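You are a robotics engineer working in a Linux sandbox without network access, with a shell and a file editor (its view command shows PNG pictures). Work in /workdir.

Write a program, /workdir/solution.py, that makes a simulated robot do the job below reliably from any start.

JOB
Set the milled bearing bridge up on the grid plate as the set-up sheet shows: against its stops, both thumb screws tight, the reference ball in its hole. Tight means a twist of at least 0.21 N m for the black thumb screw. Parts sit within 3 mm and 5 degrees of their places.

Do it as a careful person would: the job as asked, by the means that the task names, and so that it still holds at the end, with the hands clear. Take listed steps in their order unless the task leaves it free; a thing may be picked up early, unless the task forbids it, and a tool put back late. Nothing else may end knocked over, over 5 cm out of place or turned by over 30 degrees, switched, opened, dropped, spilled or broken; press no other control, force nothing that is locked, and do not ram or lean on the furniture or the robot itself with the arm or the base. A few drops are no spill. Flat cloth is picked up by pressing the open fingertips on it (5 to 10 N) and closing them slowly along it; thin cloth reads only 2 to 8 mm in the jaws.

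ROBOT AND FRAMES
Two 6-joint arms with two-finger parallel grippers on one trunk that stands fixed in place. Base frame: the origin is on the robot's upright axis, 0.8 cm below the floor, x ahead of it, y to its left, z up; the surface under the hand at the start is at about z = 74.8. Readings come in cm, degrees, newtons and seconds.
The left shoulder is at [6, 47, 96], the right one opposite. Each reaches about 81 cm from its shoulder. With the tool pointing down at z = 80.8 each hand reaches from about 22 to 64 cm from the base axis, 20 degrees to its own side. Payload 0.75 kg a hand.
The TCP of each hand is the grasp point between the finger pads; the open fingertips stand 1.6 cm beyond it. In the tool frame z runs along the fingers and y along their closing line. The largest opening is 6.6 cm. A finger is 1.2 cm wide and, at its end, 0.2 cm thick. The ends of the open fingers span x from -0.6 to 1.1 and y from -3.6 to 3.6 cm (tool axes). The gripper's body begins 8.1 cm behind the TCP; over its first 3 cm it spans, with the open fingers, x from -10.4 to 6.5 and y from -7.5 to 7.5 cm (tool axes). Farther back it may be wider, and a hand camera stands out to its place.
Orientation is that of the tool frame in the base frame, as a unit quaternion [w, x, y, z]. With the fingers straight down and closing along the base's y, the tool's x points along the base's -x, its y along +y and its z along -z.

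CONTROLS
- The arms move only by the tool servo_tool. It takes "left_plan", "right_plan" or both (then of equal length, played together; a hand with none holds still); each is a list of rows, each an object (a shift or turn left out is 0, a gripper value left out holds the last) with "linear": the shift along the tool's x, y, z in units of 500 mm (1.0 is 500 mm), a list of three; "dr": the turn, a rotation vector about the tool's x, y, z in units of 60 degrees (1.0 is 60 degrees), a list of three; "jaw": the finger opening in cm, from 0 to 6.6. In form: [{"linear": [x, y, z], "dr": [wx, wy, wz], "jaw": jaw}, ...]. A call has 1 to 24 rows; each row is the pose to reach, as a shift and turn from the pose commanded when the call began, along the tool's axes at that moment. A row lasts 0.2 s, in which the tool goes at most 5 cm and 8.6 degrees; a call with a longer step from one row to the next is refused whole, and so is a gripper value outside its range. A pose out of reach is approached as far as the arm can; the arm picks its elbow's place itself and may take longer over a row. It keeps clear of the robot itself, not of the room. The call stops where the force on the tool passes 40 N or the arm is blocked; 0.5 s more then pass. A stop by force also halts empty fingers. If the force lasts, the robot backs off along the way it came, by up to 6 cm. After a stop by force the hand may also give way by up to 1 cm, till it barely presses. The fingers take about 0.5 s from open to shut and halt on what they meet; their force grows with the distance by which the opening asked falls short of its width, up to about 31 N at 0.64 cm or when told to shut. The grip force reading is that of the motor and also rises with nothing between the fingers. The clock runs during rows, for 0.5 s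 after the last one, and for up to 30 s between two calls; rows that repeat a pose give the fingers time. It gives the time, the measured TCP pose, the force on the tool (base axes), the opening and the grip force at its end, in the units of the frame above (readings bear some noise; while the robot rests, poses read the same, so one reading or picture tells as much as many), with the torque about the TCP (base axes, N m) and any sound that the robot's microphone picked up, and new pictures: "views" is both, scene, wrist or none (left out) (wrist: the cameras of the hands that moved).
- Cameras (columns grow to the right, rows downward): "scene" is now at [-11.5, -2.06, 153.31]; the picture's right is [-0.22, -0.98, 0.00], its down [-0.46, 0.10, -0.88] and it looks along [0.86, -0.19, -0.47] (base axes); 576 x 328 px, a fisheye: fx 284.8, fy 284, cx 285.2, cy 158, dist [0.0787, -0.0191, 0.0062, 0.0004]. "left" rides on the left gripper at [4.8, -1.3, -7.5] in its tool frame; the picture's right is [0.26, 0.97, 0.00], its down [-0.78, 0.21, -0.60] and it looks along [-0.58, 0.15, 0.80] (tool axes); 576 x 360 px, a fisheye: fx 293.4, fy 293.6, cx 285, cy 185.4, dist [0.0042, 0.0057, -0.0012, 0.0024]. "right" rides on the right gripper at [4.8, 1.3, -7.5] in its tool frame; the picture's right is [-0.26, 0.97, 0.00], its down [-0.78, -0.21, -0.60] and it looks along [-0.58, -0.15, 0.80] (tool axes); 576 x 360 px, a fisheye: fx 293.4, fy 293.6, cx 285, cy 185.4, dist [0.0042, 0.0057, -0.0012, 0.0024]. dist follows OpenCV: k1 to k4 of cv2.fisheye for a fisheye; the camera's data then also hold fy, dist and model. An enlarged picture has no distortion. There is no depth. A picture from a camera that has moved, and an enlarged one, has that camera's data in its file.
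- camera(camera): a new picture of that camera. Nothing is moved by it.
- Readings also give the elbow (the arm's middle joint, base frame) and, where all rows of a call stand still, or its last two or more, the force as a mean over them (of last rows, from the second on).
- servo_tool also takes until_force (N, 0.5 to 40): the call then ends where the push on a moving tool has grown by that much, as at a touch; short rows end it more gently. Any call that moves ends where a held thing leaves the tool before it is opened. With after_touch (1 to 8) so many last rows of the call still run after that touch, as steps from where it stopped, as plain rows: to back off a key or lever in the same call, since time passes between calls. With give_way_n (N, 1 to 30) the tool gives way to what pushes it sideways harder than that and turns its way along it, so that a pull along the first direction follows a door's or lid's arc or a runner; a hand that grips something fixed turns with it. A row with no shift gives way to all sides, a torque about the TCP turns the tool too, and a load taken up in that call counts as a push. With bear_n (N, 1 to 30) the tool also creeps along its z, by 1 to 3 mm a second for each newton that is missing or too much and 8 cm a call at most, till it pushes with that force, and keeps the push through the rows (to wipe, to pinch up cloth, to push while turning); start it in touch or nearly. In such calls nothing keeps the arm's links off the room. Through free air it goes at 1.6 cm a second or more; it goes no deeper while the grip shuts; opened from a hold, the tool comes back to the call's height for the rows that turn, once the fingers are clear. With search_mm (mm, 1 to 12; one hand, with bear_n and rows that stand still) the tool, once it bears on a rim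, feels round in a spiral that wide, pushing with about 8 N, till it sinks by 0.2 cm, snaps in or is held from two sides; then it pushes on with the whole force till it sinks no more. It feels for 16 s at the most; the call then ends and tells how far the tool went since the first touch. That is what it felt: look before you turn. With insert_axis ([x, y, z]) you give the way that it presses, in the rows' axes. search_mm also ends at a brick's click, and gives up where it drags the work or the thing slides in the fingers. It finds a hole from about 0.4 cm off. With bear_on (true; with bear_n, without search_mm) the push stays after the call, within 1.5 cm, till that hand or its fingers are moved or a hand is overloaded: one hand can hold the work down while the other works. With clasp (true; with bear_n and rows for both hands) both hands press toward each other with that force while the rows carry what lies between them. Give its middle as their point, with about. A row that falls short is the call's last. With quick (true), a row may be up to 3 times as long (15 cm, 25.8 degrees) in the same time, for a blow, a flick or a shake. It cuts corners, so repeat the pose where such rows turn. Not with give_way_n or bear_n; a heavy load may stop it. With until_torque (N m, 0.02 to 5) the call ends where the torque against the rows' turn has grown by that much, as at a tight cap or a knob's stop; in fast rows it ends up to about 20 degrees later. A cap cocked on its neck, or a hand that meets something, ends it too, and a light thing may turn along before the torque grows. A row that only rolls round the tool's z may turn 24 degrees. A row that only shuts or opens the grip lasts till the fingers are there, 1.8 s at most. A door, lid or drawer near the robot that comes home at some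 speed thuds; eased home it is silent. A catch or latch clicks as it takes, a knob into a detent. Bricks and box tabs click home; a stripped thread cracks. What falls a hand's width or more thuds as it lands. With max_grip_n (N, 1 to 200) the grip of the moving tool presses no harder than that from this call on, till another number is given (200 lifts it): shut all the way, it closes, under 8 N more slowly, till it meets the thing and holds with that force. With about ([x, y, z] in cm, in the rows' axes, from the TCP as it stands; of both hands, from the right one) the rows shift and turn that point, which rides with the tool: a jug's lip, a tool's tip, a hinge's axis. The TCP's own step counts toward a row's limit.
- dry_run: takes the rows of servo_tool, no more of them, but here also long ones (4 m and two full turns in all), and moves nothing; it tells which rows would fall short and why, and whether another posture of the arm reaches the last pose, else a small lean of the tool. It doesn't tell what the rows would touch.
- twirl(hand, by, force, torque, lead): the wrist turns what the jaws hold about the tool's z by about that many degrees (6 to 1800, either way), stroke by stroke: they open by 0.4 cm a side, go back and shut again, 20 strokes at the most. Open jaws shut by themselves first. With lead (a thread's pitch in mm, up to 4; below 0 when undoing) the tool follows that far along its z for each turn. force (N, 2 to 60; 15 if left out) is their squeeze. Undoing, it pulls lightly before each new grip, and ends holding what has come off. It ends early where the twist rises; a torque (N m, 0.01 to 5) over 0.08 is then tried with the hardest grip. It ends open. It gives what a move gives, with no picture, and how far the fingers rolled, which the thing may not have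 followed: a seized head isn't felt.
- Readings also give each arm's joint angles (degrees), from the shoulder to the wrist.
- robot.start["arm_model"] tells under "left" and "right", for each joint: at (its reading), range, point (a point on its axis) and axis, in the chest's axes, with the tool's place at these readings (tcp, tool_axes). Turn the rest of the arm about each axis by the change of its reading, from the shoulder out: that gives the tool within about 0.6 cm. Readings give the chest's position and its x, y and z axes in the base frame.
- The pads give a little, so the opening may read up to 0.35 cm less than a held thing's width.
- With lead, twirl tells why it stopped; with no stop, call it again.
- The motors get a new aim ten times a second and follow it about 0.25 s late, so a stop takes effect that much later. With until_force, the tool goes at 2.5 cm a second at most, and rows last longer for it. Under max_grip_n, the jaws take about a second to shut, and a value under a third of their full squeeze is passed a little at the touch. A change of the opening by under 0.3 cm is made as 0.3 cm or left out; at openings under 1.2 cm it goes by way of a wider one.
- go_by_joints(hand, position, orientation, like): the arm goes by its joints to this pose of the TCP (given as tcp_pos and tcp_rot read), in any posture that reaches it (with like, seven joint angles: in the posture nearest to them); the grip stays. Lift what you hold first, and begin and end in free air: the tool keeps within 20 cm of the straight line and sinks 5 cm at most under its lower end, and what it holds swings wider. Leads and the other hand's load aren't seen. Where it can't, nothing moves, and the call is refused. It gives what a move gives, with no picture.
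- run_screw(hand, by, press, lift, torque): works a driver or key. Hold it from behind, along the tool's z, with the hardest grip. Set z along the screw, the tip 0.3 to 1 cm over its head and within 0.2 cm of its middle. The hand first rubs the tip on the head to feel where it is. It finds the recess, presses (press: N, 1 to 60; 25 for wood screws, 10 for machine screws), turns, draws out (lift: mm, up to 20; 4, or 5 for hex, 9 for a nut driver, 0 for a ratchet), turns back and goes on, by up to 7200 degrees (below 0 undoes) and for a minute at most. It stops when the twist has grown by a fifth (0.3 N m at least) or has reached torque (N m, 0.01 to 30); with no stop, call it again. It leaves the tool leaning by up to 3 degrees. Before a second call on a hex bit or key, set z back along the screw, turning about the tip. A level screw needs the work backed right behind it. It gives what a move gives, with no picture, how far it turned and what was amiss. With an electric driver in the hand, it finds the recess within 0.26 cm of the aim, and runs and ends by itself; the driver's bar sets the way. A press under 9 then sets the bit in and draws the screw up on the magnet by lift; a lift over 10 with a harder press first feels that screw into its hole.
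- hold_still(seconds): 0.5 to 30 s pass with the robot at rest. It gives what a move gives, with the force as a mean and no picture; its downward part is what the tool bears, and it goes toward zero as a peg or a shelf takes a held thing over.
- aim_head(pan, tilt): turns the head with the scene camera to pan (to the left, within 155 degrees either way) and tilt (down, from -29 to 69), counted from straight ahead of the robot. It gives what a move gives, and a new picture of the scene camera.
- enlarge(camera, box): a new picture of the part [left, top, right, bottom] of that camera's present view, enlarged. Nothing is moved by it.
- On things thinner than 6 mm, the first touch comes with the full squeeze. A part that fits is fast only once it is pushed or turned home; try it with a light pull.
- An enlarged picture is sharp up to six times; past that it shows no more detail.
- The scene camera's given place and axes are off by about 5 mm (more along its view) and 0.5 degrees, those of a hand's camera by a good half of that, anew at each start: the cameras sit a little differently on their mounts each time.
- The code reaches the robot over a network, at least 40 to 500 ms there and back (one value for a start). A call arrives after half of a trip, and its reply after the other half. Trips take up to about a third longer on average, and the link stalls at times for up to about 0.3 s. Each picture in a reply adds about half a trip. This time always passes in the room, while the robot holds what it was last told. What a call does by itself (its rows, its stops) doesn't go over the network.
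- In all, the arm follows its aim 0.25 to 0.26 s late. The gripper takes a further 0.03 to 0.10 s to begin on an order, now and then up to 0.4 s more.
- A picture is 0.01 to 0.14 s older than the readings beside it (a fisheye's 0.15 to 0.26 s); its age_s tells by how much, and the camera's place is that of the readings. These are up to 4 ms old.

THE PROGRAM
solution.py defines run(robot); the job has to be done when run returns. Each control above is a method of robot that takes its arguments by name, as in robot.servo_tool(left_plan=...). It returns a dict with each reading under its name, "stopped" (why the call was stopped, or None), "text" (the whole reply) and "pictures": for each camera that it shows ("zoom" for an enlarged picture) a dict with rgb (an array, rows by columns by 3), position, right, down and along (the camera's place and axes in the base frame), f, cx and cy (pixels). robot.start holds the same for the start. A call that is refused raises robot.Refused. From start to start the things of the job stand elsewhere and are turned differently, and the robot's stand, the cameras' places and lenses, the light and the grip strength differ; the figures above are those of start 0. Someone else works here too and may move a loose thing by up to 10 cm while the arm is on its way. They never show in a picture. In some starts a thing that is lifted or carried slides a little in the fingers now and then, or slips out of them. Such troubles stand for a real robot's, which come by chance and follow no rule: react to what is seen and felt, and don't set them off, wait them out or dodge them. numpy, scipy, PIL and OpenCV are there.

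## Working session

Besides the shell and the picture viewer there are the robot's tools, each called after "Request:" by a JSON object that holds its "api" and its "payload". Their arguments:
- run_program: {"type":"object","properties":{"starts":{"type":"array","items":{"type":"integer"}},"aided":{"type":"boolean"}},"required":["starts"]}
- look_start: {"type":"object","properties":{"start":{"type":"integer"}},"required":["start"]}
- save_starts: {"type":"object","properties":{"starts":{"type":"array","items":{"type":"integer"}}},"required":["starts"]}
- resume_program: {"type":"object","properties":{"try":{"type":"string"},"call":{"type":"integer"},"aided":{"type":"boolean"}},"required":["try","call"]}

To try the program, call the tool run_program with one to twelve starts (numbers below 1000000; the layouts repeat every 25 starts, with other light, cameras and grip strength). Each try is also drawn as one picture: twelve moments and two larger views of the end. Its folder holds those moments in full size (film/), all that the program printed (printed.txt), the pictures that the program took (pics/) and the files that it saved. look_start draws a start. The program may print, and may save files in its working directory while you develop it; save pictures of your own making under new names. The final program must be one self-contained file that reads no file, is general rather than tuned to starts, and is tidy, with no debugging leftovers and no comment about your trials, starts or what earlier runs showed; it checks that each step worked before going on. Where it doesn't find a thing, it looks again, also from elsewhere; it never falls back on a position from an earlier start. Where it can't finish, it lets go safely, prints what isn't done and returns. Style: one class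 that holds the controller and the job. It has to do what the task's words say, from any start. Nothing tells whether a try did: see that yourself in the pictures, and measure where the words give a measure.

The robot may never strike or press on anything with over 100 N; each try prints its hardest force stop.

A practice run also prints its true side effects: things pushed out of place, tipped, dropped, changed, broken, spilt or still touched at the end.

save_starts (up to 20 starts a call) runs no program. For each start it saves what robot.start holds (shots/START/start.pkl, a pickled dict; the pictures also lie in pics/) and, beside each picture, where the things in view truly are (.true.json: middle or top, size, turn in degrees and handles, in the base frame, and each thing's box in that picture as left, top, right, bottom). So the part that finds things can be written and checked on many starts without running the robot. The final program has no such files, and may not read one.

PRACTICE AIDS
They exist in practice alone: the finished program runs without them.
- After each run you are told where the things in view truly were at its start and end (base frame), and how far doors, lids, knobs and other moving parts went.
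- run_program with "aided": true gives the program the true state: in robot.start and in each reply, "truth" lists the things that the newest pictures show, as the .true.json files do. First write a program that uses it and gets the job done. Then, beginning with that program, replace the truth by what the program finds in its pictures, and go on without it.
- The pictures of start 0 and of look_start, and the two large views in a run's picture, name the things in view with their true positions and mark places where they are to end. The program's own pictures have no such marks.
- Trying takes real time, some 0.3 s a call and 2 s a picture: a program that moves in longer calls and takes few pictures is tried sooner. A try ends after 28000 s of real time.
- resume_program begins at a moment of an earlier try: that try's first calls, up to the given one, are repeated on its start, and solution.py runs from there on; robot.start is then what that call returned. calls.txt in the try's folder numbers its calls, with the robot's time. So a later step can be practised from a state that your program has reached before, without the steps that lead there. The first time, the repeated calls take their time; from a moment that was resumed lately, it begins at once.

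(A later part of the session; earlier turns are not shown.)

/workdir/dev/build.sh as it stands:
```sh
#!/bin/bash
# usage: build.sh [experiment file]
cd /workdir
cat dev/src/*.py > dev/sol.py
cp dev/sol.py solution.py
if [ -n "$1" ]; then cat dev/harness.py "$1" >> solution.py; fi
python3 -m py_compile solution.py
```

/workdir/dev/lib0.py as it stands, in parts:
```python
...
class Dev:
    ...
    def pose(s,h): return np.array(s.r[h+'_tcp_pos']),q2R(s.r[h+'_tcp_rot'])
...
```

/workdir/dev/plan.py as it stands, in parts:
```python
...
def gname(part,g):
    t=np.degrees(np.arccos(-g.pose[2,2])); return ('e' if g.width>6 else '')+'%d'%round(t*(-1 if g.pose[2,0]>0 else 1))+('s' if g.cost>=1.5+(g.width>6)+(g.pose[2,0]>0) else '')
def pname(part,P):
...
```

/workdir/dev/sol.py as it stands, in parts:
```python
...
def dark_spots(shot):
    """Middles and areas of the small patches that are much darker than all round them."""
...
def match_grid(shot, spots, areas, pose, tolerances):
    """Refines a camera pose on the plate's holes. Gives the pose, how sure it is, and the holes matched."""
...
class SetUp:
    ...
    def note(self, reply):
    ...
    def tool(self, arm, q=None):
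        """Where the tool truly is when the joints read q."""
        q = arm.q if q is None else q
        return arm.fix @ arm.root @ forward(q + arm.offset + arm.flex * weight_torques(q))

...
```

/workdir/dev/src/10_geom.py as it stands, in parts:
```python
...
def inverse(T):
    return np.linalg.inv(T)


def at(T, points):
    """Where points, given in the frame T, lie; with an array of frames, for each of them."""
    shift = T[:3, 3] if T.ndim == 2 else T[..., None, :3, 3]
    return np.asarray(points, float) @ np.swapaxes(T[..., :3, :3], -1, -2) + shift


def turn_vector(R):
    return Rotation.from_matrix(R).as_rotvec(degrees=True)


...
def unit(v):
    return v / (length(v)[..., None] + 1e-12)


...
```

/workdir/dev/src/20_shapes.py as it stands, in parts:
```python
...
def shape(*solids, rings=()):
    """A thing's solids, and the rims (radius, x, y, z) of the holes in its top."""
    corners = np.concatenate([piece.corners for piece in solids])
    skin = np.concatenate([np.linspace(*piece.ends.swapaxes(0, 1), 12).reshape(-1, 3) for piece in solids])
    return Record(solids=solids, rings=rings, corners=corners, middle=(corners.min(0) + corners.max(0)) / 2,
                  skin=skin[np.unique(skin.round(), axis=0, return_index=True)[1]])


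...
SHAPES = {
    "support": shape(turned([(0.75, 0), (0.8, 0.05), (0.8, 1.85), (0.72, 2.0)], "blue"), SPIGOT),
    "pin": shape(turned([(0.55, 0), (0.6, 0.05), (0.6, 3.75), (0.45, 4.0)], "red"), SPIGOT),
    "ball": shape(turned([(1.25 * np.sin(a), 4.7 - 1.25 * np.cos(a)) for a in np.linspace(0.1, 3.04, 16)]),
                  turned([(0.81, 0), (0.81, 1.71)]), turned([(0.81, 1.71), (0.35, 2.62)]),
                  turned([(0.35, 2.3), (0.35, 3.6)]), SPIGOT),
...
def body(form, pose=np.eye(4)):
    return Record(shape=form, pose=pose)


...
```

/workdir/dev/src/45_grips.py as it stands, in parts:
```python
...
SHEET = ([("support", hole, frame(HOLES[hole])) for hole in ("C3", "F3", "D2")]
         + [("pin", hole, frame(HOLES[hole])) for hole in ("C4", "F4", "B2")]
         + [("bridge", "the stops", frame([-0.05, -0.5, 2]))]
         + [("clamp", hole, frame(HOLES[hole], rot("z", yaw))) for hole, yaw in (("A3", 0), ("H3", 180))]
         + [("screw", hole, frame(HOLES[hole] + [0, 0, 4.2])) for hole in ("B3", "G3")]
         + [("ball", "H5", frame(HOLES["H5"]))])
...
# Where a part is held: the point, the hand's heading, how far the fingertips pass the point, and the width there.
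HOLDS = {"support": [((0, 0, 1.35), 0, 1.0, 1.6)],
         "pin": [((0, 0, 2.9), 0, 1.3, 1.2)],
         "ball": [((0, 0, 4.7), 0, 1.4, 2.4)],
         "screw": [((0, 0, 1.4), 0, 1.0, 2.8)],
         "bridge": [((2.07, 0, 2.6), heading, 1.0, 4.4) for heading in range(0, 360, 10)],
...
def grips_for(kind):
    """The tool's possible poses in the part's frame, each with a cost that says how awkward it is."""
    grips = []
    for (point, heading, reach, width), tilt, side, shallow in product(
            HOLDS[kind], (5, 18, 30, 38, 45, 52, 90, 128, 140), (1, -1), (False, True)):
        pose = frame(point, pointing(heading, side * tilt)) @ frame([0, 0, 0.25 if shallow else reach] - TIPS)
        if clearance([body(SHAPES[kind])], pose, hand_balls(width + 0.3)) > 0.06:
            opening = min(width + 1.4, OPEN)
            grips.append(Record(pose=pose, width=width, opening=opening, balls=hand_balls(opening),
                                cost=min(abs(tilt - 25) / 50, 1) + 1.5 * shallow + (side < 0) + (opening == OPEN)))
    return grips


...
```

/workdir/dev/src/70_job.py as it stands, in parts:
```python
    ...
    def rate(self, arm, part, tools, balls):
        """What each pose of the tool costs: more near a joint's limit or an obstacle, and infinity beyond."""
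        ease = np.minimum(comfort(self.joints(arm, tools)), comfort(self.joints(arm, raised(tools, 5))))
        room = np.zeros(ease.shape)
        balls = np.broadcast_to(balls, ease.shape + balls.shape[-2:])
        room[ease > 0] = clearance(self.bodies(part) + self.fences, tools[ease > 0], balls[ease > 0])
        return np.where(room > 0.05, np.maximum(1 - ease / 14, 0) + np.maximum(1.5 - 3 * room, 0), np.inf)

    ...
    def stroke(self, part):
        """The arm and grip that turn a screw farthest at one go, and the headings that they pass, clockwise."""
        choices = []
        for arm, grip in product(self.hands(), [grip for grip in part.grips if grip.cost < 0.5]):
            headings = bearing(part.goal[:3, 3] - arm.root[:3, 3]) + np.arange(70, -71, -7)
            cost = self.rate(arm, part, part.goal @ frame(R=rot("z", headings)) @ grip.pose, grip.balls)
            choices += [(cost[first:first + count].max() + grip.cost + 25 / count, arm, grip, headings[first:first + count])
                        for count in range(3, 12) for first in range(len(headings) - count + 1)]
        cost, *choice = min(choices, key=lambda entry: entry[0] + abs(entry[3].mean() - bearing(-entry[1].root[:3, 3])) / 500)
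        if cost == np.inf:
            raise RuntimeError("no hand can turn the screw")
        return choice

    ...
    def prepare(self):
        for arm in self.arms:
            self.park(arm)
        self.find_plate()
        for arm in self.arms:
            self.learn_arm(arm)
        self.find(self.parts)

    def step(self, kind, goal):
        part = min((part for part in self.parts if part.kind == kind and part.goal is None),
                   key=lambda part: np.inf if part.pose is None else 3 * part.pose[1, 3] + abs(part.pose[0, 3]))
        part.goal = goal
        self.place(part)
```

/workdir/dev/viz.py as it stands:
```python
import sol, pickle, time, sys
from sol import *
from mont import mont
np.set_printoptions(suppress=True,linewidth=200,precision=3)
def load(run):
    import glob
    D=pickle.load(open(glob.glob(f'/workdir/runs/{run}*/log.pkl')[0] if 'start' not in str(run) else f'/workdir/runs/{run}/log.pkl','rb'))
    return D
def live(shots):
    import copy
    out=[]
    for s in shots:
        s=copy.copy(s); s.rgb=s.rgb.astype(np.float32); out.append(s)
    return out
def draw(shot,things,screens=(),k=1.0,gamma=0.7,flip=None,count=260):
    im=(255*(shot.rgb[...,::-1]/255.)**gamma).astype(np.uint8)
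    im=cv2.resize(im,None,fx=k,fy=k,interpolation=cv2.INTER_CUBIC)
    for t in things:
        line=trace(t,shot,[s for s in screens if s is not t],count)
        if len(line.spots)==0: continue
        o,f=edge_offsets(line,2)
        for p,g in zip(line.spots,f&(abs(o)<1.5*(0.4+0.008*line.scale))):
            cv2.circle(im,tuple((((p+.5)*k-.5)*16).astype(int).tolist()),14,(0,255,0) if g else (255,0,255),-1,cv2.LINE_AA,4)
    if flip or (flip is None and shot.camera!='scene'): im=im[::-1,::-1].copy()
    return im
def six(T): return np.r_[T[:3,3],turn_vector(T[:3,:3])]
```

```bash
cd /workdir && python3 - <<'EOF'
p='dev/src/45_grips.py'; s=open(p).read()
s=s.replace('[((0, 0, 1.35), 0, 1.0, 1.6)]','[((0, 0, 1.45), 0, 0.9, 1.6)]').replace('[((0, 0, 1.4), 0, 1.0, 2.8)]','[((0, 0, 1.4), 0, 0.85, 2.8)]')
s=s.replace("cost=min(abs(tilt - 25) / 50, 1) + 1.5 * shallow","cost=min((tilt - 22) ** 2 / 700, 2) + 2 * shallow")
open(p,'w').write(s)
p='dev/src/70_job.py'; s=open(p).read()
s=s.replace("np.maximum(1.5 - 3 * room, 0)","np.maximum(1.6 - 4 * room, 0)").replace("if grip.cost < 0.5]","if grip.cost < 1]")
open(p,'w').write(s)
EOF
sed -i 's/g.cost>=1.5+/g.cost>=2+/' dev/plan.py
cat > dev/harness.py <<'EOF'

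# ================= development harness
import pickle, time, traceback, copy, builtins
np.set_printoptions(suppress=True, linewidth=220, precision=2)
LINES=[]
def say(*a): LINES.append(' '.join(str(x) for x in a))
class Logged:
    def __init__(s, robot, n0=0): s.robot=robot; s.start=robot.start; s.Refused=robot.Refused; s.log=[]; s.n=n0; s.last=dict(robot.start); s.wait={}
    def __getattr__(s, name):
        def f(**kw):
            t=time.time(); s.n+=1; r=getattr(s.robot,name)(**kw); s.last.update(r); w=s.wait.setdefault(name,[0,0]); w[0]+=1; w[1]=round(w[1]+time.time()-t,1)
            s.log.append(dict(name=name,kw=kw,r={k:v for k,v in r.items() if k!='pictures'},n=s.n))
            extra=[l for l in r['text'].split('\n') if not l.startswith(('time_s','left_','right_','chest','head pan','left joints','right joints'))]
            if (extra and name=='servo_tool') or r['stopped']: say('   !!#%d'%s.n,name,r['stopped'],extra)
            return r
        return f
KEEP=[]
def keep(tag,job,**kw):
    def small(v):
        if isinstance(v,(list,tuple)): return [small(x) for x in v]
        if hasattr(v,'rgb'):
            v=copy.copy(v); v.rgb=cv2.imencode('.jpg',v.rgb.astype(np.uint8),[1,97])[1]; v.__dict__.pop('cache',None); return v
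        if hasattr(v,'pose') and hasattr(v,'shape'): return body(v.shape,v.pose.copy())
        return copy.deepcopy(v)
    KEEP.append(dict(tag=tag,n=job.robot.n,**{k:small(v) for k,v in kw.items()}))
def checkpoint(job,name):
    d={k:v for k,v in job.__dict__.items() if k!='robot'}
    pickle.dump((job.robot.n,d),open('cp_%s.pkl'%name,'wb')); say('CHECKPOINT',name,'call',job.robot.n,'t',job.robot.last['time_s'])
def restore(robot,path):
    n,d=pickle.load(open(path,'rb')); job=object.__new__(Dev); job.__dict__.update(d); job.robot=Logged(robot,n); job.note(robot.start); JOB.append(job)
    grips={k:grips_for(k) for k in SHAPES}
    for p in job.parts: p.shape,p.grips=SHAPES[p.kind],grips[p.kind]
    return job
def dump(job):
    say(job.robot.wait,'cpu %.0f'%time.process_time())
    pickle.dump(dict(log=job.robot.log,keep=KEEP,state={k:v for k,v in job.__dict__.items() if k!='robot'}),open('log.pkl','wb')); open('trace.txt','w').write('\n'.join(LINES)+'\n')
JOB=[]; TAG=['']
_fit_body=fit_body
def fit_body(thing,shots,doubt,screens=(),pivot=None):
    f=_fit_body(thing,shots,doubt,screens,pivot)
    if TAG[0]:
        kind=[k for k in SHAPES if SHAPES[k] is thing.shape][0]; m=thing.shape.middle
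        say('   fit[%d]'%len(KEEP),TAG[0],kind,'pose',f.pose[:3,3],'d',at(f.pose,m)-at(thing.pose,m),turn_vector(f.pose[:3,:3]@thing.pose[:3,:3].T).round(1),'merit %.2f'%f.merit)
        keep(TAG[0],JOB[0],shots=shots,kind=kind,prior=thing.pose,pose=f.pose,doubt=doubt,screens=list(screens),pivot=pivot,merit=f.merit)
    return f
class Dev(SetUp):
    def st(s,arm,*a): say('  #%d'%s.robot.n,*a,'gap',arm.gap,'F',(s.base[:3,:3]@arm.wrench[:3]).round(0))
    def spot(s,arm,part,*a): TAG[0]='spot'; super().spot(arm,part,*a)
    def spot_in_hand(s,arm,part): TAG[0]='hand'; super().spot_in_hand(arm,part)
    def pick_out(s,shot,parts):
        TAG[0]='find' if parts[0].last is not None else ''; super().pick_out(shot,parts)
        got=[six(p.pose) for p in parts if p.pose is not None]
        if got: say('  #%d found'%s.robot.n,shot.camera,parts[0].kind,*got)
    def check_grid(s,arm):
        T=s.tool(arm); shot=super().check_grid(arm); m=match_grid(shot,*dark_spots(shot),shot.pose,(4,2))
        say('   grid',m and (int(m.used.sum()),round(float(m.error),2)),'shift',s.tool(arm)[:3,3]-T[:3,3]); return shot
    def settle(s,arm,T,point,slack):
        misses=[]; g=s.glide
        def glide(*a,**k): g(*a,**k); m=at(T,point)-at(s.tool(arm),point); y=unit(T[:2,1]); misses.append(np.array([y@m[:2],y[1]*m[0]-y[0]*m[1],m[2]]))
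        s.glide=glide
        try: super().settle(arm,T,point,slack)
        finally: del s.glide; s.st(arm,'settle',*misses,'turn',turn_vector(T[:3,:3]@s.tool(arm)[:3,:3].T).round(1),'q',arm.q.round(0))
    def sink(s,arm,height,*a):
        T=s.tool(arm); super().sink(arm,height,*a); s.st(arm,'sink',s.tool(arm)[:3,3]-[*T[:2,3],height])
    def jaws(s,arm,jaw,**k):
        T=s.tool(arm); super().jaws(arm,jaw,**k); s.st(arm,'jaws',round(jaw,1),s.tool(arm)[:3,3]-T[:3,3])
    def route(s,part):
        a,g,P=super().route(part); say('#%d ROUTE'%s.robot.n,part.kind,a.name,'tilt %.0f width %.1f cost %.1f'%(np.degrees(np.arccos(-g.pose[2,2])),g.width,g.cost),six(part.pose).round(1),'->',six(P).round(1)); return a,g,P
    def recover(s): say('#%d TROUBLE'%s.robot.n,traceback.format_exc().split('\n')[-2]); super().recover()
def steps(job,first,last=12):
    try:
        if first<0: job.prepare(); say('plate',six(inverse(job.base)),[len(a.views) for a in job.arms]); checkpoint(job,'p')
        for k in range(max(first,0),last):
            job.step(SHEET[k][0],SHEET[k][2]); checkpoint(job,k)
    except Exception: print(traceback.format_exc()[-900:])
    dump(job)
EOF
cat > dev/e6.py <<'EOF'
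def run(robot):
    job=Dev(Logged(robot)); JOB.append(job); steps(job,-1,9)
EOF
python3 - <<'EOF'
p='/workdir/dev/viz.py'; s=open(p).read()
s=s.replace("s.rgb=s.rgb.astype(np.float32)","s.rgb=(cv2.imdecode(s.rgb,1) if s.rgb.ndim<3 else s.rgb).astype(np.float32)").replace("def six(T): return np.r_[T[:3,3],turn_vector(T[:3,:3])]\n","")
open(p,'w').write(s)
EOF
bash dev/build.sh dev/e6.py
```

```text
(no output)
```

Request:
{"api": "run_program", "payload": {"starts": [1], "aided": true}}

```text
start 1: the program ran to its end; ended at 358 s after 143 calls; force stops 0; side effects: none; picture: runs/019_start1/film.png
truly, at the start (base frame, cm): blue support middle [49.4, 29.9, 75.6], turned -83.0 degrees; red stop pin middle [49.9, 25.8, 76.6], turned -83.0 degrees; blue support middle [50.5, 21.6, 75.6], turned -83.0 degrees; red stop pin middle [54.2, 30.5, 76.6], turned -83.0 degrees; blue support middle [54.7, 26.4, 75.6], turned -83.0 degrees; red stop pin middle [55.2, 22.2, 76.6], turned -83.0 degrees; reference ball middle [55.7, 18.0, 77.6], turned -83.0 degrees; milled bearing bridge middle [47.7, -35.0, 75.0], turned -89.0 degrees; yellow clamp middle [60.3, -26.6, 76.7], turned -83.0 degrees; yellow clamp middle [65.6, -25.9, 76.7], turned -83.0 degrees; black thumb screw middle [61.7, -37.8, 77.5], turned -83.0 degrees; black thumb screw middle [67.0, -37.2, 77.5], turned -83.0 degrees; set-up sheet middle [76.9, 23.3, 86.6], turned -83.0 degrees
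truly, at the end (base frame, cm): blue support middle [49.4, 29.9, 75.6], turned -83.0 degrees; red stop pin middle [49.9, 25.8, 76.6], turned -83.0 degrees; blue support middle [56.4, 1.3, 75.8], turned -179.0 degrees; reference ball middle [55.7, 18.0, 77.6], turned -83.0 degrees; milled bearing bridge middle [47.7, -35.0, 75.0], turned -89.0 degrees; yellow clamp middle [60.3, -26.6, 76.7], turned -83.0 degrees; yellow clamp middle [65.6, -25.9, 76.7], turned -83.0 degrees; black thumb screw middle [61.7, -37.8, 77.5], turned -83.0 degrees; black thumb screw middle [67.0, -37.2, 77.5], turned -83.0 degrees; set-up sheet middle [76.9, 23.3, 86.6], turned -83.0 degrees; calculator middle [77.5, 57.9, 74.4], turned -71.0 degrees
Trying again, as the fingers did not get down round the support.
Trying again, as the fingers did not get down round the support.
Trying again, as the fingers did not get down round the support.
Trying again, as the fingers did not get down round the support.
Trying again, as the fingers did not get down round the support.
Trying again, as the fingers did not get down round the support.
Trying again, as the fingers did not get down round the support.
Trying again, as the fingers did not get down round the support.
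Trying again, as the fingers did not get down round the support.
Trying again, as the fingers did not get down round the support.
Traceback (most recent call last):
  File "solution.py", line 1330, in steps
    job.step(SHEET[k][0],SHEET[k][2]); checkpoint(job,k)
    ~~~~~~~~^^^^^^^^^^^^^^^^^^^^^^^^^
  File "solution.py", line 1256, in step
    self.place(part)
    ~~~~~~~~~~^^^^^^
  File "solution.py", line 1242, in place
    raise RuntimeError(f"the {part.kind} could not be set in its place")
RuntimeError: the support could not be set in its place
```

```bash
cd /workdir; cat runs/018_start1/trace.txt
```

```text
cat: runs/018_start1/trace.txt: No such file or directory
```

```bash
cd /workdir && ls dev dev/src runs | head -120 && cat runs/019_start1/trace.txt | cut -c1-220 | head -150
```

```text
dev:
an1.py
an10.py
an11.py
an2.py
an3.py
an4.py
an5.py
an6.py
an7.py
an8.py
an9.py
build.sh
core.py
e1.py
e2.py
e3.py
e4.py
e5.py
e6.py
elib.py
geo0.py
harness.py
lay.py
lib0.py
mont.py
plan.py
show.py
sol.py
src
src_old
viz.py

dev/src:
00_head.py
10_geom.py
20_shapes.py
30_vision.py
40_fit.py
45_grips.py
50_control.py
60_see.py
70_job.py

runs:
003_start1
004_start14
005_start1
006_start1
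007_start1
008_start1
008_start2
008_start4
008_start9
009_start11
009_start14
009_start20
009_start5
010_start1
011_start1
012_start1
013_start1
014_start1
015_start1
016_start1
017_start100
017_start103
017_start106
017_start107
017_start111
017_start112
017_start113
017_start115
017_start118
017_start119
019_start1
  #43 found scene support [-25.41  -3.36  -0.3    0.     0.     0.07] [-33.82  -3.36  -0.3    0.     0.     2.32] [-29.61   1.45  -0.3    0.     0.    -2.35]
  #43 found scene pin [-25.4    1.42  -0.3    0.     0.     3.74] [-33.81   1.43  -0.3    0.     0.     2.09] [-29.61  -3.36  -0.32   0.     0.    -3.67]
  #43 found scene ball [-21.21   1.51  -0.3    0.     0.     0.33]
  #44 found scene clamp [21.43  5.76 -0.3   0.    0.   -0.37] [21.43  0.37 -0.3   0.    0.   -0.14]
  #44 found scene screw [34.94  0.23  3.64  0.    0.    0.31] [34.93  5.61  3.65  0.    0.   -1.07]
  #44 found scene bridge [ 30.28 -13.26  -2.05   0.     0.    -7.45]
plate [ 57.11  -3.82  75.48   0.     0.   -83.33] [7, 7]
CHECKPOINT p call 44 t 111.2
#44 ROUTE support left tilt 38 width 1.6 cost 0.4 [-25.4  -3.4  -0.3   0.    0.    0.1] -> [-4.5  0.   0.   0.   0.   0. ]
   fit[0] spot support pose [-25.43  -3.45  -0.33] d [-0.03 -0.09 -0.03] [ 0.   0.1 -1.1] merit 0.93
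  #49 settle [ 0.27  0.02 -0.32] [-0.03 -0.03 -0.12] turn [-0.2  0.1  0.3] q [ -43.   48.   74.   38.   70. -115.] gap 3.0 F [ 1.  1. -0.]
  #50 sink [ 0.03 -0.    0.34] gap 3.0 F [-6. -6.  4.]
  #51 jaws 0 [ 0.04  0.04 -0.02] gap 1.44 F [-12. -10.   5.]
   grid (22, 0.14) shift [-0.02  0.04  0.09]
   fit[1] hand support pose [-4.64 -0.08  2.71] d [-0.06 -0.09  0.04] [-0.3  0.  -0. ] merit 0.93
  #57 settle [-0.   -0.09 -0.15] turn [-0.2  0.3 -0. ] q [-41.  56.  58.  -5.  28.   6.] gap 1.44 F [12. 11. -3.]
  #58 sink [-0.01  0.01  0.21] gap 1.44 F [-10. -10.   0.]
  #59 jaws 2.7 [-0.03  0.04  0.01] gap 2.76 F [ 1.  2. -0.]
   fit[2] spot support pose [-4.54  0.    0.05] d [-0.04  0.    0.05] [ 0.2 -0.1  0.2] merit 0.97
CHECKPOINT 0 call 61 t 162.0
#61 ROUTE support left tilt 30 width 1.6 cost 0.1 [-33.8  -3.4  -0.3   0.    0.    2.3] -> [-4.5 -6.   0.   0.   0.   0. ]
   fit[3] spot support pose [-33.77  -3.46  -0.33] d [ 0.05 -0.1  -0.03] [-0.   0.2 -1.3] merit 0.92
  #68 settle [ 0.14  0.04 -0.15] [-0.26  0.    0.11] [-0.19 -0.08  0.08] [ 0.15 -0.04  0.05] turn [ 0.  -0.2  0.1] q [ -33.   38.   92.   34.   58. -111.] gap 3.06 F [ 0.  2. -3.]
  #69 sink [0.1  0.05 0.62] gap 3.06 F [-5. -6.  5.]
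#69 TROUBLE RuntimeError: the fingers did not get down round the support
  #70 jaws 4.4 [-0.01  0.   -0.  ] gap 4.35 F [1. 0. 0.]
#72 ROUTE support left tilt 30 width 1.6 cost 0.1 [-33.8  -3.5  -0.3   0.2   0.1 141. ] -> [-4.5 -6.   0.   0.   0.   0. ]
   fit[4] spot support pose [-33.77  -3.46  -0.32] d [0.   0.01 0.01] [ 0.  -0.  -0.8] merit 0.90
  #76 settle [-0.18 -0.14  0.  ] [ 0.09 -0.1  -0.25] turn [-0.3 -0.2  0.2] q [ -33.   40.   87.   31.   64. -116.] gap 3.06 F [-3. -3. -1.]
  #77 sink [ 0.05 -0.07  0.37] gap 3.06 F [-7. -9.  5.]
#77 TROUBLE RuntimeError: the fingers did not get down round the support
  #78 jaws 4.4 [0. 0. 0.] gap 4.35 F [ 1.  1. -0.]
#80 ROUTE support left tilt 30 width 1.6 cost 0.1 [-33.8  -3.5  -0.3   0.2   0.1 150.2] -> [-4.5 -6.   0.   0.   0.   0. ]
   fit[5] spot support pose [-33.79  -3.48  -0.31] d [-0.01 -0.02  0.01] [-0. -0. -1.] merit 0.89
  #85 settle [ 0.15 -0.04 -0.05] [-0.13 -0.08  0.15] [ 0.03  0.05 -0.07] turn [-0.4 -0.  -0. ] q [ -33.   40.   88.   32.   63. -116.] gap 3.06 F [ 1.  0. -2.]
  #86 sink [ 0.07 -0.03  0.64] gap 3.06 F [-4. -5.  5.]
#86 TROUBLE RuntimeError: the fingers did not get down round the support
  #87 jaws 4.4 [-0.01  0.   -0.  ] gap 4.35 F [ 1.  1. -0.]
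#89 ROUTE support left tilt 30 width 1.6 cost 0.1 [-33.8  -3.5  -0.3   0.2   0.1 149.2] -> [-4.5 -6.   0.   0.   0.   0. ]
   fit[6] spot support pose [-33.78  -3.46  -0.32] d [ 0.01  0.02 -0.02] [ 0.   0.  -0.9] merit 0.90
  #95 settle [ 0.11 -0.01 -0.09] [-0.11 -0.11 -0.08] [-0.18 -0.06  0.05] [ 0.06  0.   -0.07] turn [-0.  -0.3  0.1] q [ -33.   40.   88.   32.   63. -115.] gap 3.06 F [-8. -7. -0.]
  #96 sink [0.09 0.1  0.4 ] gap 3.06 F [-4. -4.  5.]
#96 TROUBLE RuntimeError: the fingers did not get down round the support
  #97 jaws 4.4 [0. 0. 0.] gap 4.35 F [1. 1. 0.]
#99 ROUTE support left tilt 30 width 1.6 cost 0.1 [-33.8  -3.5  -0.3   0.2   0.  148.3] -> [-4.5 -6.   0.   0.   0.   0. ]
   fit[7] spot support pose [-33.77  -3.45  -0.31] d [0.01 0.01 0.01] [ 0.  -0.1 -0.8] merit 0.91
  #102 settle [-0.02 -0.05  0.02] turn [-0.1 -0.1  0.1] q [ -33.   39.   89.   32.   62. -114.] gap 3.06 F [ 5.  5. -2.]
  #103 sink [ 0.07 -0.06  0.47] gap 3.06 F [-6. -8.  4.]
#103 TROUBLE RuntimeError: the fingers did not get down round the support
  #104 jaws 4.4 [0. 0. 0.] gap 4.35 F [2. 1. 2.]
#106 ROUTE support left tilt 30 width 1.6 cost 0.1 [-33.8  -3.5  -0.3   0.1  -0.1 147.5] -> [-4.5 -6.   0.   0.   0.   0. ]
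   fit[8] spot support pose [-33.75  -3.47  -0.34] d [ 0.01 -0.02 -0.04] [ 0.  -0.1 -0.6] merit 0.91
  #109 settle [-0.04 -0.05 -0.03] turn [-0.  -0.4  0. ] q [ -33.   39.   89.   32.   61. -114.] gap 3.06 F [ 1. -0. -1.]
  #110 sink [0.28 0.19 0.66] gap 3.06 F [-0.  0.  4.]
#110 TROUBLE RuntimeError: the fingers did not get down round the support
  #111 jaws 4.4 [0. 0. 0.] gap 4.35 F [ 1.  2. -1.]
#113 ROUTE support left tilt 30 width 1.6 cost 0.1 [-33.8  -3.5  -0.3   0.   -0.1 147. ] -> [-4.5 -6.   0.   0.   0.   0. ]
   fit[9] spot support pose [-33.77  -3.46  -0.31] d [-0.02  0.    0.03] [-0.   0.  -0.5] merit 0.92
  #116 settle [-0.03 -0.1  -0.09] turn [-0.2 -0.4 -0. ] q [ -33.   39.   90.   33.   61. -114.] gap 3.06 F [-3. -4. -1.]
  #117 sink [ 0.16 -0.    0.38] gap 3.06 F [-2. -5.  3.]
#117 TROUBLE RuntimeError: the fingers did not get down round the support
  #118 jaws 4.4 [ 0.05  0.04 -0.03] gap 4.35 F [1. 2. 0.]
#120 ROUTE support left tilt 30 width 1.6 cost 0.1 [-33.8  -3.5  -0.3   0.1  -0.1 146.5] -> [-4.5 -6.   0.   0.   0.   0. ]
   fit[10] spot support pose [-33.79  -3.46  -0.31] d [-0.02  0.01  0.01] [-0.   0.1 -1.2] merit 0.92
  #125 settle [ 0.09 -0.12 -0.18] [-0.22 -0.07  0.06] [0.07 0.06 0.1 ] turn [ 0.1 -0.2  0.3] q [ -33.   39.   90.   33.   60. -113.] gap 3.06 F [-0.  1. -3.]
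  #126 sink [0.14 0.2  0.69] gap 3.06 F [-3. -4.  4.]
#126 TROUBLE RuntimeError: the fingers did not get down round the support
  #127 jaws 4.4 [-0.01  0.   -0.  ] gap 4.35 F [ 1.  1. -0.]
#129 ROUTE support left tilt 30 width 1.6 cost 0.1 [-33.8  -3.5  -0.3   0.2   0.  145.3] -> [-4.5 -6.   0.   0.   0.   0. ]
   fit[11] spot support pose [-33.77  -3.48  -0.33] d [ 0.02 -0.03 -0.03] [ 0.  -0.1 -0.9] merit 0.93
  #132 settle [-0.04 -0.07  0.03] turn [ 0.  -0.2  0.4] q [ -33.   39.   91.   33.   59. -112.] gap 3.06 F [ 2.  1. -2.]
  #133 sink [0.2  0.15 0.66] gap 3.06 F [-1. -2.  5.]
#133 TROUBLE RuntimeError: the fingers did not get down round the support
  #134 jaws 4.4 [-0.01  0.   -0.  ] gap 4.35 F [1. 1. 0.]
#136 ROUTE support left tilt 30 width 1.6 cost 0.1 [-33.8  -3.5  -0.3   0.1  -0.  144.4] -> [-4.5 -6.   0.   0.   0.   0. ]
   fit[12] spot support pose [-33.78  -3.46  -0.32] d [-0.    0.02  0.01] [-0.1  0.1 -1. ] merit 0.93
  #139 settle [-0.05 -0.08 -0.08] turn [-0.1 -0.3 -0. ] q [ -33.   38.   91.   34.   59. -112.] gap 3.06 F [-2. -2. -1.]
  #140 sink [0.09 0.1  0.49] gap 3.06 F [-3. -4.  5.]
#140 TROUBLE RuntimeError: the fingers did not get down round the support
  #141 jaws 4.4 [0. 0. 0.] gap 4.35 F [ 1.  1. -0.]
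{'go_by_joints': [14, 11.1], 'aim_head': [1, 1.4], 'enlarge': [17, 18.1], 'servo_tool': [96, 162.1], 'camera': [15, 15.3]} cpu 30
```

```bash
cd /workdir && wc -l dev/src/* && cat dev/src/00_head* dev/src/10_geom* dev/src/20_shapes*
```

```text
   14 dev/src/00_head.py
  166 dev/src/10_geom.py
  137 dev/src/20_shapes.py
  133 dev/src/30_vision.py
  155 dev/src/40_fit.py
   80 dev/src/45_grips.py
  146 dev/src/50_control.py
  196 dev/src/60_see.py
  229 dev/src/70_job.py
 1256 total
"""Sets the bearing bridge up on the grid plate, as the set-up sheet shows.

Lengths are in cm and angles in degrees. Poses are 4 x 4 matrices in the plate's frame: origin in the
middle of the hole grid on the plate's top, x from column A to H, y from row 1 to 5, z up.
"""
from itertools import product
from types import SimpleNamespace as Record

import cv2
import numpy as np
from scipy.optimize import least_squares
from scipy.spatial import ConvexHull
from scipy.spatial.transform import Rotation


# ---------------------------------------------------------------- poses

def rot(axis, angle):
    """Rotation matrix about x, y or z; an array of angles gives an array of matrices."""
    angle = np.radians(angle)
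    k = "xyz".index(axis)
    i, j = (k + 1) % 3, (k + 2) % 3
    R = np.zeros(np.shape(angle) + (3, 3))
    R[..., k, k] = 1
    R[..., i, i] = R[..., j, j] = np.cos(angle)
    R[..., j, i] = np.sin(angle)
    R[..., i, j] = -R[..., j, i]
    return R


def frame(place=(0, 0, 0), R=np.eye(3)):
    T = np.zeros(np.broadcast_shapes(np.shape(place)[:-1], R.shape[:-2]) + (4, 4))
    T[..., :3, :3], T[..., :3, 3], T[..., 3, 3] = R, place, 1
    return T


def inverse(T):
    return np.linalg.inv(T)


def at(T, points):
    """Where points, given in the frame T, lie; with an array of frames, for each of them."""
    shift = T[:3, 3] if T.ndim == 2 else T[..., None, :3, 3]
    return np.asarray(points, float) @ np.swapaxes(T[..., :3, :3], -1, -2) + shift


def turn_vector(R):
    return Rotation.from_matrix(R).as_rotvec(degrees=True)


def nudge(numbers):
    """The pose that shifts by the first three numbers and turns by the last three; six() undoes it."""
    return frame(numbers[:3], Rotation.from_rotvec(np.array(numbers[3:], float), degrees=True).as_matrix())


def six(T):
    return np.concatenate([T[..., :3, 3], turn_vector(T[..., :3, :3])], -1)


def length(v):
    return np.linalg.norm(v, axis=-1)


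def unit(v):
    return v / (length(v)[..., None] + 1e-12)


def wrap(angle):
    return (angle + 180) % 360 - 180


def bearing(v):
    return np.degrees(np.arctan2(v[..., 1], v[..., 0]))


def lean(T):
    return np.degrees(np.arccos(np.clip(T[2, 2], -1, 1)))


def raised(T, height):
    return frame([0, 0, height]) @ T


def pointing(heading, tilt):
    """Tool orientation: fingers tilted from straight down toward the heading, closing line level."""
    return rot("z", heading) @ rot("y", -np.asarray(tilt)) @ np.diag([-1.0, 1, -1])


def eased(count):
    """A column of fractions up to 1 that sets off and arrives gently."""
    return (1 - np.cos(np.linspace(0, np.pi, count + 1)[1:, None])) / 2


def between(A, B, step, turn):
    """Poses on the straight way from A (left out) to B."""
    shift, swing = B[:3, 3] - A[:3, 3], turn_vector(B[:3, :3] @ A[:3, :3].T)
    part = eased(int(max(length(shift) / step, length(swing) / turn)) + 2)
    return frame(A[:3, 3] + part * shift, Rotation.from_rotvec(part * swing, degrees=True).as_matrix() @ A[:3, :3])


# ---------------------------------------------------------------- the arms

UPPER_ARM = np.array([5.955, 0, 30.0])
FOREARM, HAND = 30.0, 19.974
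FLANGE = np.array([[0, 0, 1.0], [0, 1, 0], [-1, 0, 0]])
LOWEST_AIM = np.array([-173, -100, 17, -173, -103, -173])
HIGHEST_AIM = np.array([173, 69.3, 176, 173, 124, 173])
OPEN = 6.6
GIVE = np.array([0.6, 0.3, 0.3, 2.0, 1.0, 2.0])          # degrees that a joint yields per N m


def forward(q):
    """Tool pose, counted from the shoulder, at the joint angles q."""
    R = rot("z", q[..., 0]) @ rot("y", q[..., 1])
    place = R @ UPPER_ARM
    R = R @ rot("y", q[..., 2] - 90)
    place = place + R[..., 0] * FOREARM
    R = R @ rot("x", q[..., 3]) @ rot("y", q[..., 4]) @ rot("x", q[..., 5])
    return frame(place + R[..., 0] * HAND, R @ FLANGE)


def backward(T):
    """Joint angles (elbow up, wrist bent down) for a tool pose, or for as far toward it as the arm reaches."""
    wrist = T[..., :3, 3] - T[..., :3, 2] * HAND
    upper, span = length(UPPER_ARM), np.clip(length(wrist), 10, 60.47)
    crank = np.degrees(np.arctan2(UPPER_ARM[0], UPPER_ARM[2]))
    rise = np.arcsin(unit(wrist)[..., 2]) + np.arccos((upper**2 + span**2 - FOREARM**2) / (2 * upper * span))
    bend = np.arccos((upper**2 + FOREARM**2 - span**2) / (2 * upper * FOREARM))
    waist, shoulder, elbow = bearing(wrist), 90 - crank - np.degrees(rise), 180 + crank - np.degrees(bend)
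    M = rot("y", 90 - shoulder - elbow) @ rot("z", -waist) @ T[..., :3, :3] @ FLANGE.T
    wrist = [np.arctan2(M[..., 1, 0], -M[..., 2, 0]), np.arccos(np.clip(M[..., 0, 0], -1, 1)),
             np.arctan2(M[..., 0, 1], M[..., 0, 2])]
    return np.stack([waist, shoulder, elbow, *np.degrees(wrist)], -1)


def weight_torques(q):
    """Torque (N m) with which the arm's own weight turns each joint."""
    upper, slope = rot("y", q[..., 1]), rot("y", q[..., 1] + q[..., 2] - 90)
    roll = slope @ rot("x", q[..., 3])
    hand = np.cross(roll @ rot("y", q[..., 4]) @ rot("x", q[..., 5]) @ [10.4, 0, 1.7], [0, 0, -0.0944])
    elbow = 4.19 * slope[..., 0, 0] + hand[..., 1]
    shoulder = (upper @ [1.153, 0, 6.752])[..., 0] + elbow
    none = np.zeros_like(elbow)
    return np.stack([none, shoulder, elbow, (hand * roll[..., 0]).sum(-1), (hand * roll[..., 1]).sum(-1), none], -1)


def trailing(torques, way):
    """How far each joint comes to rest from its aim, under these torques, after moving that way."""
    sag = np.array([0, 0.135, 0.11, 0.7, 0.25, 0]) * torques
    friction = np.array([0.12, 0.2, 0.17, 0.13, 0.18, 0.12]) + 0.075 * np.abs(torques)
    return sag - way * friction


def aims_along(start, path):
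    """Aims that lead the joints along the path, each ahead of its joint by the sag and the friction."""
    path = np.vstack([start, path])
    steps = np.diff(path, axis=0)
    ways = np.clip(steps / (0.03 * np.abs(steps).max(1, keepdims=True) + 1e-6), -1, 1)
    return path - trailing(weight_torques(path), np.vstack([ways[0], ways]))


def yielding(q, force):
    """How far past the angles q to aim so that the tool pushes with this force (N, along the base's axes)."""
    moves = forward(q[..., None, :] + 0.01 * np.eye(6))[..., :3, 3] - forward(q)[..., None, :3, 3]
    return GIVE * np.degrees(moves @ force)


def comfort(q):
    """Degrees left to the nearest joint limit, the stretched elbow or the straight wrist; below 0 if there are none."""
    return np.minimum(q - [-150, -60, 24, -140, 16, -160], [150, 66, 150, 140, 115, 160] - q).min(-1)


def sweep(start, end):
    """Joint angles that lead evenly from start (left out) to end."""
    poses = forward(np.linspace(start, end, 11))
    steps = inverse(poses[:-1]) @ poses[1:]
    count = max(length(steps[:, :3, 3]).sum() / 2.2, length(turn_vector(steps[:, :3, :3])).sum() / 4.5,
                np.abs(end - start).max() / 8)
    return start + (end - start) * eased(int(count) + 3)


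# ---------------------------------------------------------------- shapes

COLOURS = [None, "blue", "red", "yellow", "black"]


def solid(points, colour=None):
    """Convex solid: its planes, and its edges with the normals of the two faces that meet there."""
    points = np.asarray(points, float)
    hull = ConvexHull(points)
    ends, faces = [], []
    for face, neighbours in enumerate(hull.neighbors):
        for k, other in enumerate(neighbours):
            normals = hull.equations[[face, other], :3]
            if face < other and normals[0] @ normals[1] < 0.9999:
                ends.append(points[np.delete(hull.simplices[face], k)])
                faces.append(normals)
    middle = (points.min(0) + points.max(0)) / 2
    return Record(planes=np.unique(hull.equations.round(5), axis=0), ends=np.array(ends), faces=np.array(faces),
                  corners=points[hull.vertices], middle=middle, radius=length(points - middle).max(),
                  colour=COLOURS.index(colour))


def box(xs, ys, zs, colour=None, bevel=0.0):
    corners = np.array(list(product(xs, ys, zs)), float)
    inward = np.sign(corners.mean(0) - corners) * bevel
    return solid(np.concatenate([corners + inward * way for way in 1 - np.eye(3)]), colour)


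def circle(radius, x, y, z, count=32):
    return rot("z", np.arange(count) * 360 / count) @ [radius * 1.002, 0, 0] + [x, y, z]


def turned(profile, colour=None, x=0, y=0):
    """Solid of revolution about an upright axis, from pairs of radius and height."""
    return solid(np.concatenate([circle(radius, x, y, z) for radius, z in profile]), colour)


def shape(*solids, rings=()):
    """A thing's solids, and the rims (radius, x, y, z) of the holes in its top."""
    corners = np.concatenate([piece.corners for piece in solids])
    skin = np.concatenate([np.linspace(*piece.ends.swapaxes(0, 1), 12).reshape(-1, 3) for piece in solids])
    return Record(solids=solids, rings=rings, corners=corners, middle=(corners.min(0) + corners.max(0)) / 2,
                  skin=skin[np.unique(skin.round(), axis=0, return_index=True)[1]])


def finger(side, gap):
    outline = [(-0.22, 1.6, 0, 0.15), (0.78, 1.6, 0, 0.15), (-2.3, -3.6, 0.52, 2.5), (1.75, -3.6, 0.52, 2.5),
               (-2.95, -5.2, 0.68, 2.75), (2.04, -5.2, 0.68, 2.75)]
    blade = [(x, side * (gap / 2 + y), z) for x, z, *faces in outline for y in faces]
    root = box((-2.95, 2.75), (side * (gap / 2 + 0.6), side * (gap / 2 + 2.8)), (-7.0, -4.0))
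    return solid(blade), root


SPIGOT = turned([(0.26, -1.1), (0.39, -0.95), (0.39, 0)])
SHAPES = {
    "support": shape(turned([(0.75, 0), (0.8, 0.05), (0.8, 1.85), (0.72, 2.0)], "blue"), SPIGOT),
    "pin": shape(turned([(0.55, 0), (0.6, 0.05), (0.6, 3.75), (0.45, 4.0)], "red"), SPIGOT),
    "ball": shape(turned([(1.25 * np.sin(a), 4.7 - 1.25 * np.cos(a)) for a in np.linspace(0.1, 3.04, 16)]),
                  turned([(0.81, 0), (0.81, 1.71)]), turned([(0.81, 1.71), (0.35, 2.62)]),
                  turned([(0.35, 2.3), (0.35, 3.6)]), SPIGOT),
    "clamp": shape(box((-0.9, 5.4), (-1, 1), (3.2, 4.2), "yellow", 0.1),
                   box((-0.9, 0.9), (-1, 1), (0, 3.25), "yellow", 0.05),
                   SPIGOT, rings=[(0.45, 3, 0, 4.08), (0.58, 3, 0, 4.2)]),
    "screw": shape(turned([(1.4, 0.52), (1.4, 1.9)], "black"), turned([(0.95, 0), (0.95, 0.6)], "black"),
                   turned([(0.22, -5.0), (0.395, -4.8), (0.395, 0.1)])),
    "bridge": shape(box((-6.83, 6.83), (-2.87, 2.87), (0, 1.2)), turned([(2.15, 1.2), (2.15, 3.15), (2.07, 3.23)], x=2.07),
                    box((-1.83, 0.3), (-0.37, 0.37), (1.2, 2.22)),
                    rings=[(1.31, 2.07, 0, 3.23), (0.49, -3.02, 1.31, 1.2), (0.49, -3.02, -1.31, 1.2)]),
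}
ROUND = ("support", "pin", "ball", "screw")
PLATE = shape(box((-13.3, 13.3), (-8.8, 8.3), (-3, 0)))
BENCH = -2.05
GROUND = shape(box((-150, 150), (-100, 100), (-20, 0)))
HOLES = {f"{letter}{row + 1}": np.array([3 * (column - 3.5), 3 * (row - 2), 0])
         for column, letter in enumerate("ABCDEFGH") for row in range(5)}
GRID = np.array(list(HOLES.values()))
BORE, CHAMFER = 0.41, 0.1


def body(form, pose=np.eye(4)):
    return Record(shape=form, pose=pose)


def distance_to(bodies, points, far=3.8):
    """Distance of each point from the nearest body (below 0 inside), cut off at far."""
    flat = points.reshape(-1, 3)
    nearest = np.full(len(flat), far)
    for thing in bodies:
        local = at(inverse(thing.pose), flat)
        for piece in thing.shape.solids:
            near = np.flatnonzero(length(local - piece.middle) < piece.radius + far)
            outside = (local[near] @ piece.planes[:, :3].T + piece.planes[:, 3]).max(1)
            nearest[near] = np.minimum(nearest[near], outside)
    return nearest.reshape(points.shape[:-1])


def hidden_by(bodies, eye, points, margin):
    """Which points the bodies, grown by the margin, hide from the eye."""
    hidden = np.zeros(len(points), bool)
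    for thing in bodies:
        back = inverse(thing.pose)
        start, ends = at(back, eye), at(back, points)
        for piece in thing.shape.solids:
            offset = piece.middle - start
            if (unit(ends - start) @ offset).max() ** 2 < offset @ offset - (piece.radius + 0.2) ** 2:
                continue
            height = piece.planes[:, :3] @ start + piece.planes[:, 3] - margin
            slope = (ends - start) @ piece.planes[:, :3].T
            cut = -height / np.where(np.abs(slope) < 1e-9, 1e-9, slope)
            enter, leave = np.where(slope < 0, cut, 0).max(1), np.where(slope >= 0, cut, 1).min(1)
            hidden |= enter < np.minimum(leave, 1 - 3 * max(margin, 0) / length(ends - start))
    return hidden


def outline(thing, eye, count):
    """Points on the thing's edges that face the eye, in its own frame.

    With each come the edge's direction, the way out of the silhouette (zero on inner edges) and its colour.
    """
    eye = at(inverse(thing.pose), eye)
    edges = []
    for piece in thing.shape.solids:
        facing = np.einsum("efk,ek->ef", piece.faces, eye - piece.ends[:, 0]) > 0
        rim = facing[:, 0] != facing[:, 1]
        keep = rim | facing.all(1) & ((piece.faces[:, 0] * piece.faces[:, 1]).sum(1) < 0.85)
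        edges.append((piece.ends[keep], (piece.faces.sum(1) * rim[:, None])[keep], np.full(keep.sum(), piece.colour)))
    for radius, x, y, z in thing.shape.rings:
        if eye[2] > z + 1:
            ring = circle(radius, x, y, z)
            edges.append((np.stack([ring, np.roll(ring, 1, 0)], 1), np.zeros_like(ring), np.zeros(len(ring), int)))
    ends, out, colours = (np.concatenate(part) for part in zip(*edges))
    spans = ends[:, 1] - ends[:, 0]
    total = np.cumsum(length(spans))
    marks = (np.arange(count) + 0.5) * total[-1] / count
    k = np.searchsorted(total, marks)
    return ends[k, 1] - unit(spans[k]) * (total[k] - marks)[:, None], unit(spans[k]), out[k], colours[k]
```

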